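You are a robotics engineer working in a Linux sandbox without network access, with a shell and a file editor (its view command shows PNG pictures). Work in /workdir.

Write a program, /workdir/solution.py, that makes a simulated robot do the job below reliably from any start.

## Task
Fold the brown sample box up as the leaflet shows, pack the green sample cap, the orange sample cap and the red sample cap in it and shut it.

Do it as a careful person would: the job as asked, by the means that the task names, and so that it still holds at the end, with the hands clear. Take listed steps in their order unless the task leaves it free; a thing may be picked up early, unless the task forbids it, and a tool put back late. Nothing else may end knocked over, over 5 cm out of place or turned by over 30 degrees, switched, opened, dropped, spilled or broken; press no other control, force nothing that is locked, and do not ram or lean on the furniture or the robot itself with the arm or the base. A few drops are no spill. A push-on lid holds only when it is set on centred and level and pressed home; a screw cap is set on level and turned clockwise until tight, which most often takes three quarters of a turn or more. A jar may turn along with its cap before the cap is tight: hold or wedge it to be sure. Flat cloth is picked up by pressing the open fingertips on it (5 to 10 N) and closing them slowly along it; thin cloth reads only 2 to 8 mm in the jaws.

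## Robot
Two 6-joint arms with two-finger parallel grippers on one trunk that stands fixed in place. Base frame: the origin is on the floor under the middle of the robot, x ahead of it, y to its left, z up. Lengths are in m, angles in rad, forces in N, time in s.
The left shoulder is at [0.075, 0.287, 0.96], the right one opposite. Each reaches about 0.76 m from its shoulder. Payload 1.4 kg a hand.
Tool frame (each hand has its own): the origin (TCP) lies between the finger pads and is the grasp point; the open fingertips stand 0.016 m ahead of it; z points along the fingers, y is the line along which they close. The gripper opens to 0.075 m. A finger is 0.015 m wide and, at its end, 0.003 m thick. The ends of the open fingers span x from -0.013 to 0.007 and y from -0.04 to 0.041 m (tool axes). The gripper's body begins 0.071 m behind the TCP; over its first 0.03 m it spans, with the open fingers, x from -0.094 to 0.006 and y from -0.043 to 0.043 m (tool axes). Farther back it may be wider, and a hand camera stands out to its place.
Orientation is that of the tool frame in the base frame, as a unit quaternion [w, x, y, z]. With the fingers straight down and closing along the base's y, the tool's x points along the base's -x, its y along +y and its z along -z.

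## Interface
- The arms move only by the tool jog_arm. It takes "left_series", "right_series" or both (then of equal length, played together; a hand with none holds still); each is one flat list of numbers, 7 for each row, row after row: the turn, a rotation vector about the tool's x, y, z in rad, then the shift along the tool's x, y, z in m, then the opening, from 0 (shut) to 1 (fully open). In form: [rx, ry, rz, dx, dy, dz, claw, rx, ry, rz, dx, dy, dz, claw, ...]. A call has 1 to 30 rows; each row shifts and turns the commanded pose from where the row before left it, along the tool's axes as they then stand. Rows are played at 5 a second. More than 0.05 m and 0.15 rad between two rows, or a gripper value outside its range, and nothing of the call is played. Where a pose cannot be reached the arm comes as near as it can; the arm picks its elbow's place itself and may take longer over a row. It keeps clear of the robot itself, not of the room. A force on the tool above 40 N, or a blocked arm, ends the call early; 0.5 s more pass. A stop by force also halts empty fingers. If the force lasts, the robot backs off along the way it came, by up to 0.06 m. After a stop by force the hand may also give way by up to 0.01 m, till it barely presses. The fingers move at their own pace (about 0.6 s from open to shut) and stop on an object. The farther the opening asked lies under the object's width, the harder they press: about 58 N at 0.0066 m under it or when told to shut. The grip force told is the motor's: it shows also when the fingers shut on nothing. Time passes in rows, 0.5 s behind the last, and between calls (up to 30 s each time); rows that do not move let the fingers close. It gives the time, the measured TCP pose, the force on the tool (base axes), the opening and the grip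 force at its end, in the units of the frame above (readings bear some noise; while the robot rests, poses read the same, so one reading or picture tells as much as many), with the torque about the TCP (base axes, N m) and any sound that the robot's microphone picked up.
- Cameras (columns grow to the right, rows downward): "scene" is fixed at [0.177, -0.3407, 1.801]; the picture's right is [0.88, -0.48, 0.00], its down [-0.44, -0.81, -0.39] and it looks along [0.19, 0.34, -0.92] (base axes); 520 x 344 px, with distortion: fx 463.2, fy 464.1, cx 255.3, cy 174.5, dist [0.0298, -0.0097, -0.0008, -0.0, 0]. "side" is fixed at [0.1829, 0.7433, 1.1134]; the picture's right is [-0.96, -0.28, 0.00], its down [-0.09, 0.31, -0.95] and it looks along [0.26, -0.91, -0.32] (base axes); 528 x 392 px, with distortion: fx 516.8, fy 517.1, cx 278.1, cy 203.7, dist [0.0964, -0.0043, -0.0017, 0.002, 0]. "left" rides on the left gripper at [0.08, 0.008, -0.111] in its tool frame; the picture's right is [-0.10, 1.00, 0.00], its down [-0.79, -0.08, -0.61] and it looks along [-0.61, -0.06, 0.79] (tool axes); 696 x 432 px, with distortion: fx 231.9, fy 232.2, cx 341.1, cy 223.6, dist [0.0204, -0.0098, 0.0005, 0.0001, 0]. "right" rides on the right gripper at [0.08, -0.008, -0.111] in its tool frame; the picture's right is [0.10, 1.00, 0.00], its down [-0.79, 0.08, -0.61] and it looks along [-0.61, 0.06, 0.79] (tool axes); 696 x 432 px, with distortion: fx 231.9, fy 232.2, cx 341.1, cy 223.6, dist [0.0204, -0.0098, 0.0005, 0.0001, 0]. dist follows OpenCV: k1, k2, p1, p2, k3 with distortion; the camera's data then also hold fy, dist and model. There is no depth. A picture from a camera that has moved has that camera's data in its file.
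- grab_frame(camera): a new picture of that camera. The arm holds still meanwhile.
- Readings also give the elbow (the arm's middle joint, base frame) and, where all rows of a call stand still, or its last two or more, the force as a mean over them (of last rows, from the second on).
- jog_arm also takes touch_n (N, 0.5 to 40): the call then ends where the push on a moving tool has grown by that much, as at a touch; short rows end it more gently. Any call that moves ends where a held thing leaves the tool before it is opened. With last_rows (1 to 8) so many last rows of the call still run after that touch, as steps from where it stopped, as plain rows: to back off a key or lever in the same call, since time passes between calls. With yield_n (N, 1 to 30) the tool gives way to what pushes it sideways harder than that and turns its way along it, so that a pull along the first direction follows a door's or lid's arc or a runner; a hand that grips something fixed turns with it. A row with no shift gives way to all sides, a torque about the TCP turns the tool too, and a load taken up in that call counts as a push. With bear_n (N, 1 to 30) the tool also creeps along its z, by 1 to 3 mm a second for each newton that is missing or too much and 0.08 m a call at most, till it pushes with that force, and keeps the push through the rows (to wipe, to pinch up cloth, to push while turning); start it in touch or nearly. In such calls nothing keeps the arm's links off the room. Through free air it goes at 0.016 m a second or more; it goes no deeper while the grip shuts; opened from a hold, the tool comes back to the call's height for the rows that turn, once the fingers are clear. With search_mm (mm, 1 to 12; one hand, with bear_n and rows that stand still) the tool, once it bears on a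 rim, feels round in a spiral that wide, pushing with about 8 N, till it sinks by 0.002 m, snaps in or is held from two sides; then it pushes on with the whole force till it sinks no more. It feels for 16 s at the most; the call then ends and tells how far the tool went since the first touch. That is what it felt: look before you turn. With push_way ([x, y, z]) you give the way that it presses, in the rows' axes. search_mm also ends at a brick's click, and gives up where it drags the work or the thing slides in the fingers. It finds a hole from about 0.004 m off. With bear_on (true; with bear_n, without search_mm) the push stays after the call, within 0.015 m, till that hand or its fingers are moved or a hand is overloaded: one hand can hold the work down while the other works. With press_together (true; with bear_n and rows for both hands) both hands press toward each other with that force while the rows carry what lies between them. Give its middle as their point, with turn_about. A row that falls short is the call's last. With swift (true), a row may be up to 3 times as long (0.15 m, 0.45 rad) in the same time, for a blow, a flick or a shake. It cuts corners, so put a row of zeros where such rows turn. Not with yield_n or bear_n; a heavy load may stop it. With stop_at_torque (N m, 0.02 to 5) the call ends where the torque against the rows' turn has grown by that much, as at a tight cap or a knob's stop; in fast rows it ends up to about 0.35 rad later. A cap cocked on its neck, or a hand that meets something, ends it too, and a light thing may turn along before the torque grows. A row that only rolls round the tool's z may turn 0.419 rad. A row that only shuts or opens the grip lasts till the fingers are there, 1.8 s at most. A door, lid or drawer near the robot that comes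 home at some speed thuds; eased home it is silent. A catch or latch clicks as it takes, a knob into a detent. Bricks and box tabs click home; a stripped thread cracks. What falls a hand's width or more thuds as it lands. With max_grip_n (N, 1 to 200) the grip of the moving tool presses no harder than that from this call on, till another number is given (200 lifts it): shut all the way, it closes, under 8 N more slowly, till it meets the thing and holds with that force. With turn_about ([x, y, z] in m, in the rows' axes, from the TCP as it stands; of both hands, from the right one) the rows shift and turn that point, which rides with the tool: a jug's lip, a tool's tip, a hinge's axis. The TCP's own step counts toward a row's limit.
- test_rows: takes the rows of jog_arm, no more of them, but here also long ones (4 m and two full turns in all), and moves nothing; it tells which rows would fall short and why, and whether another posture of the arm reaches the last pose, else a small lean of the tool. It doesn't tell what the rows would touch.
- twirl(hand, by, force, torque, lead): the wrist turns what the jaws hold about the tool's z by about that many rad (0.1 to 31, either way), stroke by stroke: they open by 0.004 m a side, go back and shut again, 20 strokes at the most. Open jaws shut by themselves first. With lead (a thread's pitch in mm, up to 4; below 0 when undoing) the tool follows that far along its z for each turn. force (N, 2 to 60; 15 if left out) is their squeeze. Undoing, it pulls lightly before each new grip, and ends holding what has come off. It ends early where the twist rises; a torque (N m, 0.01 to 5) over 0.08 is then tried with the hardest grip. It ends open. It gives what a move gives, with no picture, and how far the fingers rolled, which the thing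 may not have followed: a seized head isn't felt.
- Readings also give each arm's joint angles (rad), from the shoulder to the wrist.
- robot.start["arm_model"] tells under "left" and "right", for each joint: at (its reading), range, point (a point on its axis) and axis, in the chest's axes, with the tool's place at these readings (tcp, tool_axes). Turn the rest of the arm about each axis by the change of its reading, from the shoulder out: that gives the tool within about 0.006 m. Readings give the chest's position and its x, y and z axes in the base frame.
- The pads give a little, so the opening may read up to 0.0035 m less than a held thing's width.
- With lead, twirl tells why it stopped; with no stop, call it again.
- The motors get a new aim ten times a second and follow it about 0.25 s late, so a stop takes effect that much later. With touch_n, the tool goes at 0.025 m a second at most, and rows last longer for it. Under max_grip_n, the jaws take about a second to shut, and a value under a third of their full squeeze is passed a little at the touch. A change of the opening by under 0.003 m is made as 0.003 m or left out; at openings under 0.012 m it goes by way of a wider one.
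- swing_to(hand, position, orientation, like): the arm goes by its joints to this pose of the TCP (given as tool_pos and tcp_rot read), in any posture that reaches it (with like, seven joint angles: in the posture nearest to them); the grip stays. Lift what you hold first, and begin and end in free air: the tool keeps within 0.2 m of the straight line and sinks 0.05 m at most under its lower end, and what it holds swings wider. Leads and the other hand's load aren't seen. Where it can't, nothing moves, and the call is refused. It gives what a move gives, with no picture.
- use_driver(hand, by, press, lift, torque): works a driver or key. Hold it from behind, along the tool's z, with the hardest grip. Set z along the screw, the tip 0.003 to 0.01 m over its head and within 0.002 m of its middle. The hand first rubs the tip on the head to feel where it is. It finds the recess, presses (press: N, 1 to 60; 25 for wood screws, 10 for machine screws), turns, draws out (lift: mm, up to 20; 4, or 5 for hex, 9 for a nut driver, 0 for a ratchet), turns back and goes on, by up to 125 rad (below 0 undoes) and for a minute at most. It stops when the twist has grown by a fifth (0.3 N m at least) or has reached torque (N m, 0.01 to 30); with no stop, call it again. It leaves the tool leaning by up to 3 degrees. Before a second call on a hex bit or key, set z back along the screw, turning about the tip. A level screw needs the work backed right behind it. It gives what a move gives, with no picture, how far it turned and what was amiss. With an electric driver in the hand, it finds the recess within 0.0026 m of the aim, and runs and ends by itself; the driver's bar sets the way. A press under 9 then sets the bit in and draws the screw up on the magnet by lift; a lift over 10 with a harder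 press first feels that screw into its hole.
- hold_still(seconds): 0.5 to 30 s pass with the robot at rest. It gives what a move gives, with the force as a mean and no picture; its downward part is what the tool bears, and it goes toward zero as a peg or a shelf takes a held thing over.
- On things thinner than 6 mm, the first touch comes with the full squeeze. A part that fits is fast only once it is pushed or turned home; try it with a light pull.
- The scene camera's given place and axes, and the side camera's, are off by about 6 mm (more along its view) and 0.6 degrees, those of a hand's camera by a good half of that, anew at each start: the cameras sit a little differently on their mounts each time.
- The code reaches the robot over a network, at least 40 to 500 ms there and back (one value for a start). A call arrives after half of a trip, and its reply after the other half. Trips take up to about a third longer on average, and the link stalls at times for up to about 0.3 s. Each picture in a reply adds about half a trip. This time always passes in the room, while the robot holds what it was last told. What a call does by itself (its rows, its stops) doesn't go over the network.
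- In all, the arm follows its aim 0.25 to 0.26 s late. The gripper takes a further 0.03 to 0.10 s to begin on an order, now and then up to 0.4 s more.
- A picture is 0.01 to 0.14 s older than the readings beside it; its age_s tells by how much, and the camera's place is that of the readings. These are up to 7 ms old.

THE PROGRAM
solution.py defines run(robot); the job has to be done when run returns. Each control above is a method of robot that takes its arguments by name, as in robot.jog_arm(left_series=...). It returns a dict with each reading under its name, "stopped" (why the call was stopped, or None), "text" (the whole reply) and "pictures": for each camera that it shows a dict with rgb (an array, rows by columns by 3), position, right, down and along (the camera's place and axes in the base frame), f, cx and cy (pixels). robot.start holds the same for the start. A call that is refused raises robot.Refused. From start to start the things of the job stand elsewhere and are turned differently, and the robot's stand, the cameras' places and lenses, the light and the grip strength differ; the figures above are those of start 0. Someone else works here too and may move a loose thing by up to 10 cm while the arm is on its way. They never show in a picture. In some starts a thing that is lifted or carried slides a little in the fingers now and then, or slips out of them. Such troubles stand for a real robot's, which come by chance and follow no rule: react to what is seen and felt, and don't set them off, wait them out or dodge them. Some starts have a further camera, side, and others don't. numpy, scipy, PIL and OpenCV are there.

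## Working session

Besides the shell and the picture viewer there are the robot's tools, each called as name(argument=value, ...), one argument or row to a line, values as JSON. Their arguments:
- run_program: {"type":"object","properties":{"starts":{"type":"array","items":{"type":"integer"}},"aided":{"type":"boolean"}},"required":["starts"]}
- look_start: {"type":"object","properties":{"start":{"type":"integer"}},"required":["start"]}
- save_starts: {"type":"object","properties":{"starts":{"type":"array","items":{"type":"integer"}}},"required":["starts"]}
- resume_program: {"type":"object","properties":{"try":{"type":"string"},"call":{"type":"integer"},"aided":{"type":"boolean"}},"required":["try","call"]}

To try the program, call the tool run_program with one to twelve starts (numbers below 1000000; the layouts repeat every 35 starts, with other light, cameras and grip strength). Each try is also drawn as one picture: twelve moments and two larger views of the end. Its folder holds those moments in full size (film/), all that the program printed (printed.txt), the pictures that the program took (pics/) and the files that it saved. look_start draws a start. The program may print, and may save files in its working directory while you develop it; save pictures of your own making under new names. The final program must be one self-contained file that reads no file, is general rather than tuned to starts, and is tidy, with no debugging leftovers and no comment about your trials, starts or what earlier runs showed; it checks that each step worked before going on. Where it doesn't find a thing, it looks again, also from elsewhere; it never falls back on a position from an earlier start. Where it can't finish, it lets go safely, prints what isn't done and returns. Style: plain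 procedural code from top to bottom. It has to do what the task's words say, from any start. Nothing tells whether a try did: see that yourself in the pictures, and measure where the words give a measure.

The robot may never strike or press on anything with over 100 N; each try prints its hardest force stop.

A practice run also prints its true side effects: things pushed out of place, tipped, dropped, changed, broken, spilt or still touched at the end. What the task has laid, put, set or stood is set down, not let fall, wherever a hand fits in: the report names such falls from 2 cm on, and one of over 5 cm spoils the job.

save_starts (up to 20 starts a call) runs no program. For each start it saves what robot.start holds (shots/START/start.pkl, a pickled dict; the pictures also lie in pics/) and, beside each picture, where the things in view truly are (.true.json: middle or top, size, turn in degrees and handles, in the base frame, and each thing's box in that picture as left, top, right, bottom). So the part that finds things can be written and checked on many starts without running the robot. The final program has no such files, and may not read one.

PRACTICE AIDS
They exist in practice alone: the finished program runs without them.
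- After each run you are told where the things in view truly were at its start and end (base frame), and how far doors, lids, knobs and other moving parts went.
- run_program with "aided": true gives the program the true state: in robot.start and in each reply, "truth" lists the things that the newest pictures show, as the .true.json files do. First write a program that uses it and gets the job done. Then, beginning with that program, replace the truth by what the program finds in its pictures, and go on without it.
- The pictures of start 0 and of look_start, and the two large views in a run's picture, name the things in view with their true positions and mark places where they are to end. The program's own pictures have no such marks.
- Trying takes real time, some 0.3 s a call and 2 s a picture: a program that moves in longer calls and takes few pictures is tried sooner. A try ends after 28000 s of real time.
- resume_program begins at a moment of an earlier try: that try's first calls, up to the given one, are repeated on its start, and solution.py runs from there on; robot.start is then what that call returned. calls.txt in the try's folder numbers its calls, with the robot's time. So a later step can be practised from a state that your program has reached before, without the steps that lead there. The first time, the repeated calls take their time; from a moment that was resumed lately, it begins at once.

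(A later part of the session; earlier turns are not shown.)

View /workdir/v/m.png

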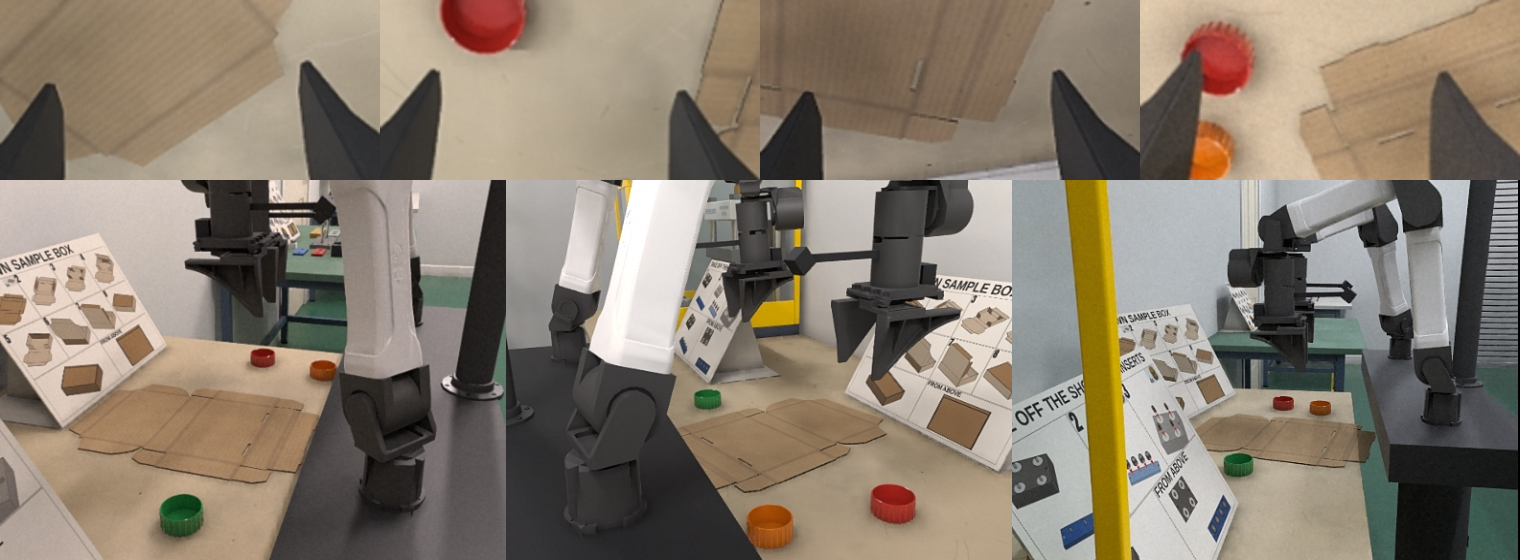

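```bash
cd /workdir; ls; echo ------; cat lib3.py
```

```text
cal.py
cal2.py
cal3.py
callat.sh
d2.py
design.py
dry.py
exp
fit0.py
geo.py
kin.py
last.sh
lg.py
lib0.py
lib1.py
lib2.py
lib3.py
mk.sh
mont.py
out.txt
pics
poses.pkl
probe.pkl
runs
s2.sh
scan.py
shots
show.sh
solution.py
start0
t.py
t2.py
v
vis.py
------
import numpy as np, cv2, json, pickle
from scipy.spatial.transform import Rotation as Rot
from scipy.optimize import least_squares
from scipy.ndimage import map_coordinates, gaussian_filter1d
np.set_printoptions(precision=4, suppress=True, linewidth=200)
OUT=open('out.txt','w')
def P(*a): print(*a,file=OUT,flush=True)
def rv(v): return Rot.from_rotvec(np.asarray(v,float)).as_matrix()
def q2m(q): return Rot.from_quat([q[1],q[2],q[3],q[0]]).as_matrix()
def m2q(R):
    x,y,z,w=Rot.from_matrix(R).as_quat(); return [float(w),float(x),float(y),float(z)]
def lg(R): return Rot.from_matrix(R).as_rotvec()
RD=np.diag([-1.,1,-1])
def Rz(a): c,s=np.cos(a),np.sin(a); return np.array([[c,-s,0],[s,c,0],[0,0,1]])
def Ry(a): c,s=np.cos(a),np.sin(a); return np.array([[c,0,s],[0,1,0],[-s,0,c]])
def Rx(a): c,s=np.cos(a),np.sin(a); return np.array([[1,0,0],[0,c,-s],[0,s,c]])
D=np.radians
R0=np.array([[0,0,1.],[0,1,0],[-1,0,0]])
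LO=np.array([-2.58,-1.535,0.035,-1.535,0.035,-2.059]); HI=np.array([3.01,2.059,3.054,1.535,3.106,2.059])
def ik(h,p,R):
    s=1 if h=='left' else -1
    W=np.asarray(p)-R@[0.044,0,0.1663]-[0.06,0.3*s,0.96]
    a1=np.arctan2(W[1],W[0]); M=Rz(-a1)@R@R0.T
    a5=np.arcsin(np.clip(M[1,0],-1,1)); phi=np.arctan2(-M[2,0],M[0,0]); a6=np.arctan2(-M[1,2],M[1,1])
    r=np.hypot(W[0],W[1])-0.02-0.074*np.cos(phi); z=W[2]+0.074*np.sin(phi)
    l1,l2=0.264,np.hypot(0.245,0.06); d=np.hypot(r,z)
    c=(d*d-l1*l1-l2*l2)/(2*l1*l2)
    if abs(c)>1: return None
    e=np.arccos(c); q2=np.arctan2(r,z)-np.arctan2(l2*np.sin(e),l1+l2*np.cos(e)); q3=e+np.arctan2(0.06,0.245)
    return np.array([-s*a1,q2,q3,phi-q2-q3+np.pi/2,np.pi/2+s*a5,-s*a6])
def margin(h,p,R):
    q=ik(h,p,R)
    if q is None: return -1
    return min(np.min(q-LO),np.min(HI-q),q[2]-0.24)
def fk(h,q):
    s=1 if h=='left' else -1
    R=Rz(-s*q[0]); p=np.array([0.06,0.3*s,0.96])+R@[0.02,0,0]
    R=R@Ry(q[1]); p=p+R@[0,0,0.264]
    R=R@Ry(q[2]-np.pi/2); p=p+R@[0.245,0,0.06]
    R=R@Ry(q[3]); p=p+R@[0.074,0,0]
    R=R@Rz(s*(q[4]-np.pi/2))@Rx(-s*q[5])@R0
    return p+R@[0.044,0,0.1663],R
def ori(yaw,pitch=0,roll=0):
    "fingers down, camera looking toward yaw; pitch>0 points the fingers toward yaw; roll about the heading"
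    return Rz(D(yaw))@Rx(D(roll))@Ry(-D(pitch))@RD
HANDS=('left','right'); SG={'left':1,'right':-1}
BAND=D([0.3,1.05,0.8,0.9,0.65,0.6])
TIP=np.array([0.001,0,0.016])
CAMR={'left':rv([-0.4963,-0.5477,1.6016]),'right':rv([-0.5335,-0.4838,1.4154])}
CAMP={'left':np.array([0.0804,0.0078,-0.111]),'right':np.array([0.0804,-0.0079,-0.111])}
class S: pass
LOG=[]
def joints(h): return np.delete(S.r[h+'_joint angles'],2)
def init(robot):
    S.robot=robot; S.r=robot.start; S.cmd={}; S.lag={}; S.claw={}; S.qd={}; S.dir={}; S.dq={}; S.off={}; S.aim={}; S.mount={}; S.pt={h:TIP for h in HANDS}; S.F={h:np.zeros(3) for h in HANDS}
    for h in HANDS:
        S.cmd[h]=(np.array(S.r[h+'_tool_pos']), q2m(S.r[h+'_tcp_rot'])); S.claw[h]=min(1,S.r[h+'_gripper_width']/0.075)
        S.lag[h]=np.array([BAND,BAND]); S.qd[h]=joints(h); S.dir[h]=np.zeros(6); S.dq[h]=np.zeros(6); S.off[h]=np.zeros(3); S.mount[h]=np.zeros(6); S.aim[h]=true(h)
    S.box=np.zeros(3)
def true(h,q=None):
    p,R=fk(h,(joints(h) if q is None else q)+S.dq[h]); return p+S.off[h]+R@S.pt[h],R
def solve(h,p,R):
    q=ik(h,p-R@S.pt[h]-S.off[h],R)
    if q is None: raise RuntimeError(f'{h} out of reach {p}')
    q=q-S.dq[h]
    if np.any(q<LO+0.03) or np.any(q>HI-0.03) or q[2]<0.3: raise RuntimeError(f'{h} joint limit {p} {np.degrees(q)}')
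    return q
def row(h,qc,claw):
    p0,Ra=S.cmd[h]; p,R=fk(h,qc); d=Ra.T@(p-p0); w=lg(Ra.T@R)
    k=min(1,0.049/max(np.linalg.norm(d),1e-9),0.148/max(np.linalg.norm(w),1e-9)); d*=k; w*=k
    S.cmd[h]=(p0+Ra@d,Ra@rv(w)); S.claw[h]=claw
    return [float(x) for x in (*w,*d,claw)]
KP=np.array([80,80,80,10,10,10.])
def qrow(h,q,claw,F):
    d=q-S.qd[h]; S.dir[h]=np.clip(S.dir[h]+d/D(0.15),-1,1); S.qd[h]=q
    return (np.clip(q+np.where(S.dir[h]>0,*S.lag[h])*S.dir[h]+(jac(h,q,S.pt[h])[:3].T@F/KP if F.any() else 0),LO+[0.02,0.02,0.25,0.02,0.02,0.02],HI-0.02),claw)
def play(plan,**kw):
    S.heard=''
    while len(next(iter(plan.values()))):
        idle={h:(ik(h,*S.cmd[h]),S.claw[h]) for h in HANDS if h not in plan}
        S.r=S.robot.jog_arm(**{h+'_series':sum([row(h,*e) for e in r[:30]],[]) for h,r in plan.items()},**kw); done=30
        extra=[l for l in S.r['text'].split('\n') if not l.startswith(('left_','right_','t:','chest','left joints','right joints','stops so far'))]
        if extra or S.r['stopped']: P('  !!',S.r['t'],[e[:230] for e in extra])
        S.heard+=' '.join(e for e in extra if 'heard' in e)
        if any('out of reach' in e for e in extra): raise RuntimeError('unreachable')
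        if S.r['stopped']:
            if 'left the tool' not in S.r['text']:
                for h in HANDS: rebase(h)
                return
            for h in HANDS: S.cmd[h]=(np.array(S.r[h+'_tool_pos']), q2m(S.r[h+'_tcp_rot']))
            n=len(next(iter(plan.values()))); done=min(int(S.r['text'].split('stopped in row ')[1].split()[0]),n)-1
            plan={h:r[:done]+[r[done]]+r[done:] for h,r in {**plan,**{h:[e]*n for h,e in idle.items()}}.items()}
        plan={h:r[done:] for h,r in plan.items()}
def servo(h,W,gain=0.6,fmax=14,axes=np.eye(3),**kw):
    for w in W:
        path({h:[w]},**kw); J=jac(h,joints(h),S.pt[h])[:3]
        F=S.F[h]+gain*np.linalg.solve(J/KP@J.T,axes@(S.aim[h][0]-true(h)[0])); S.F[h]=F*fmax/max(fmax,np.linalg.norm(F)); st(f'sv{np.round(Rz(-S.box[2])@S.F[h],1)}',h)
def learn(h):
    lag=(ik(h,*S.cmd[h])-joints(h))*S.dir[h]
    for j in np.flatnonzero(np.abs(S.dir[h])>0.99): S.lag[h][int(S.dir[h][j]<0),j]=np.clip(lag[j],0.2*BAND[j],2.6*BAND[j])
def settle(*hs,tol=0.0012,n=3):
    for i in range(n+1):
        for h in hs: learn(h); S.qd[h]=joints(h)
        todo=[h for h in hs if np.linalg.norm(true(h)[0]-S.aim[h][0])>tol]
        if not todo or i==n: return i
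        path({h:[()] for h in todo},hold=2)
def rebase(h):
    S.cmd[h]=(np.array(S.r[h+'_tool_pos']), q2m(S.r[h+'_tcp_rot'])); S.qd[h]=joints(h); S.dir[h]=np.zeros(6); S.aim[h]=true(h); S.F[h]=np.zeros(3)
def path(W,step=0.025,astep=0.11,hold=1,fstep=5,**kw):
    """W: hand -> list of (tip, R, claw, force, point); None keeps the value"""
    full={}
    for h,w in W.items():
        cur=(*S.aim[h],S.claw[h],S.F[h],S.pt[h]); full[h]=[cur]
        for e in w:
            e=tuple(e)+(None,)*(5-len(e))
            cur=tuple(c if x is None else x for x,c in zip(e,cur)); full[h].append((np.asarray(cur[0],float),cur[1],cur[2],np.asarray(cur[3],float)*np.ones(3),cur[4]))
    rows={h:[] for h in W}; K=len(next(iter(W.values())))
    for k in range(K):
        n=max(max(np.linalg.norm(f[k+1][0]-f[k][0])/step,np.linalg.norm(f[k+1][4]-f[k][4])/step,np.linalg.norm(lg(f[k][1].T@f[k+1][1]))/astep,np.linalg.norm(f[k+1][3]-f[k][3])/fstep) for f in full.values()); n=max(1,int(np.ceil(n-1e-6)))
        for h,f in full.items():
            (p0,Ra,c0,F0,t0),(p1,Rb,c1,F1,t1)=f[k],f[k+1]; w=lg(Ra.T@Rb)
            for i in list(range(1,n+1))+[n]*(hold if k==K-1 else 0):
                S.pt[h]=t0+(t1-t0)*i/n; rows[h].append(qrow(h,solve(h,p0+(p1-p0)*i/n,Ra@rv(w*i/n)),c1,F0+(F1-F0)*i/n))
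    for h in W: S.aim[h]=full[h][-1][:2]; S.F[h]=full[h][-1][3]
    play(rows,**kw)
def travel(W,hold=2,**kw):
    "joint-space move; W: hand -> (tip,R,claw)"
    q1={h:solve(h,*w[:2]) for h,w in W.items()}; q0=dict(S.qd); n=1
    for h in W:
        ps=[fk(h,q0[h]+(q1[h]-q0[h])*t) for t in np.linspace(0,1,11)]
        n=max(n,*[10*max(np.linalg.norm(b[0]-a[0])/0.04,np.linalg.norm(lg(a[1].T@b[1]))/0.125) for a,b in zip(ps,ps[1:])])
    n=int(np.ceil(n))
    rows={h:[qrow(h,q0[h]+(q1[h]-q0[h])*min(1,i/n),S.claw[h] if w[2] is None else w[2],np.zeros(3)) for i in range(1,n+1+hold)] for h,w in W.items()}
    for h,w in W.items(): S.aim[h]=(np.asarray(w[0],float),w[1]); S.F[h]=np.zeros(3)
    play(rows,**kw)
UP=np.array([0,0,1.])
def home(*hs):
    travel({h:(np.array([0.33,SG[h]*0.30,0.90]),ori(0),None) for h in hs},hold=0)
def rebox():
    T=[]
    for c in ('side','scene'):
        grab(c); T+=[t for t in S.last['truth'] if t['name'] not in [k['name'] for k in T]]
    S.T=T; b=truebox(T); P('box',b[:2],np.degrees(b[2]).round(1),' '.join(f"{short(t['name'][17:])}{t['now']:.0f}" for t in sorted(T,key=lambda t:t['name']) if 'now' in t and abs(t['now'])>0.5)); S.box=b
def go(h,p=None,R=None,c=None,F=None,**kw): path({h:[(p,R,c,F)]},**kw)
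def V(u,v,z): return Rz(S.box[2])@np.array([u,v,z],float)
def grab(c):
    S.last=S.robot.grab_frame(camera=c); return S.last['pictures'][c]
def B(u,v,z=0):
    "box frame, mm, z above the table"
    return np.r_[S.box[:2],0.74]+Rz(S.box[2])@np.array([u,v,z])/1000
def inB(p): return Rz(-S.box[2])@(p-np.r_[S.box[:2],0.74])*1000
def O(yaw,pitch=0,roll=0): return Rz(S.box[2])@ori(yaw,pitch,roll)
GEO={'front wall':(-87.4,0),'back wall':(87.1,0),'inner wall':(-134.5,0),'left back ear':(86.6,121.9),'right back ear':(86.6,-121.9),'left front ear':(-89,122),'right front ear':(-89,-122),'left side':(0,122.1),'right side':(0,-122.1),'wall top':(-111.2,0),'lid':(169.3,0),'left lid wing':(171.7,112.3),'right lid wing':(171.7,-112.3)}
PIV={'front wall':(-66.7,0),'back wall':(66.6,0),'left side':(0,101.5),'right side':(0,-101.5)}
def truebox(truth):
    A=[(0,0) for t in truth if t['name']=='brown sample box'];Bb=[t['centre'][:2] for t in truth if t['name']=='brown sample box']
    for t in truth:
        n=t['name'][17:]
        if n in PIV: A.append(PIV[n]);Bb.append(t['pivot'][:2])
    if len(A)<2: return None
    A=np.array(A)/1e3;Bb=np.array(Bb); a=A-A.mean(0);b=Bb-Bb.mean(0)
    y=np.arctan2((a[:,0]*b[:,1]-a[:,1]*b[:,0]).sum(),(a*b).sum())
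    return np.r_[Bb.mean(0)-Rz(y)[:2,:2]@A.mean(0),y]
def short(n): return ''.join(w[0] for w in n.split()).upper() if ' ' in n else n
def st(tag,*hs,r=None):
    T=(r or S.r).get('truth',[]); s=f"{tag:10s} t{S.r['t']:.0f}"
    for h in hs:
        p,R=true(h); s+=f" {h[0]}{np.round(inB(p),1)} e{np.round(inB(p)-inB(S.aim[h][0]),1)} r{np.round(np.degrees(lg(R@S.aim[h][1].T)),1)} w{S.r[h+'_gripper_width']*1e3:.0f} g{S.r.get(h+'_gripper_force',0):.0f} F{np.round(S.r.get(h+'_mean force',S.r[h+'_force']))}"
    s+=' '+' '.join(f"{short(t['name'][17:])}{t['now']:.0f}" for t in sorted(T,key=lambda t:t['name']) if 'now' in t and abs(t['now'])>0.5)
    b=truebox(T)
    if b is not None:
        bx=[t for t in T if t['name']=='brown sample box']
        s+=f" box{np.round(inB(np.r_[b[:2],0])[:2])} {np.degrees(b[2]-S.box[2]):.1f}"+(f" z{bx[0]['centre'][2]*1e3-741:.0f} tilt{bx[0]['tilt']}" if bx and (bx[0]['tilt'] or bx[0]['centre'][2]>0.7425) else '')
    P(s)
def cal0():
    S.dq={'left':D([0.16,0.15,1.33,-2.16,-0.1,2.39]),'right':D([-0.07,0.27,0.93,-4.23,-1.04,-0.59])}
    S.off={'left':np.array([1.4,2.3,5.8])/1e3,'right':np.array([-7,-1.1,3.1])/1e3}
    S.off['right'][2]+=0.002
    for h in HANDS: S.aim[h]=true(h)
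def jac(h,q,pt=np.zeros(3)):
    p,R=fk(h,q); J=np.zeros((6,6))
    for j in range(6):
        p1,R1=fk(h,q+1e-5*np.eye(6)[j]); J[:3,j]=(p1+R1@pt-p-R@pt)/1e-5; J[3:,j]=lg(R1@R.T)/1e-5
    return J
def use(h,y=0,x=1,z=16):
    pt=np.array([x,y,z])/1e3; p,R=S.aim[h]; S.aim[h]=(p+R@(pt-S.pt[h]),R); S.pt[h]=pt
def ang(n):
    T=[t['now'] for t in S.r.get('truth',[]) if t['name'][17:]==n]
    return T[0] if T else None
def sync(h):
    p,R=fk(h,joints(h)); S.r=S.robot.swing_to(hand=h,position=[float(x) for x in p],orientation=m2q(R)); q=ik(h,p,R)
    S.cmd[h]=(p,R); S.qd[h]=q; S.dir[h]=np.zeros(6); S.aim[h]=true(h,q); S.F[h]=np.zeros(3)
def resume(robot):
    if 'left_tool_pos' not in robot.start: robot.start=robot.hold_still(seconds=0.5)
    init(robot); cal0()
    for h in HANDS: sync(h)
    rebox()
def L(yaw,lu=0,lv=0): return rv(V(D(lv),-D(lu),0))@O(yaw)
```

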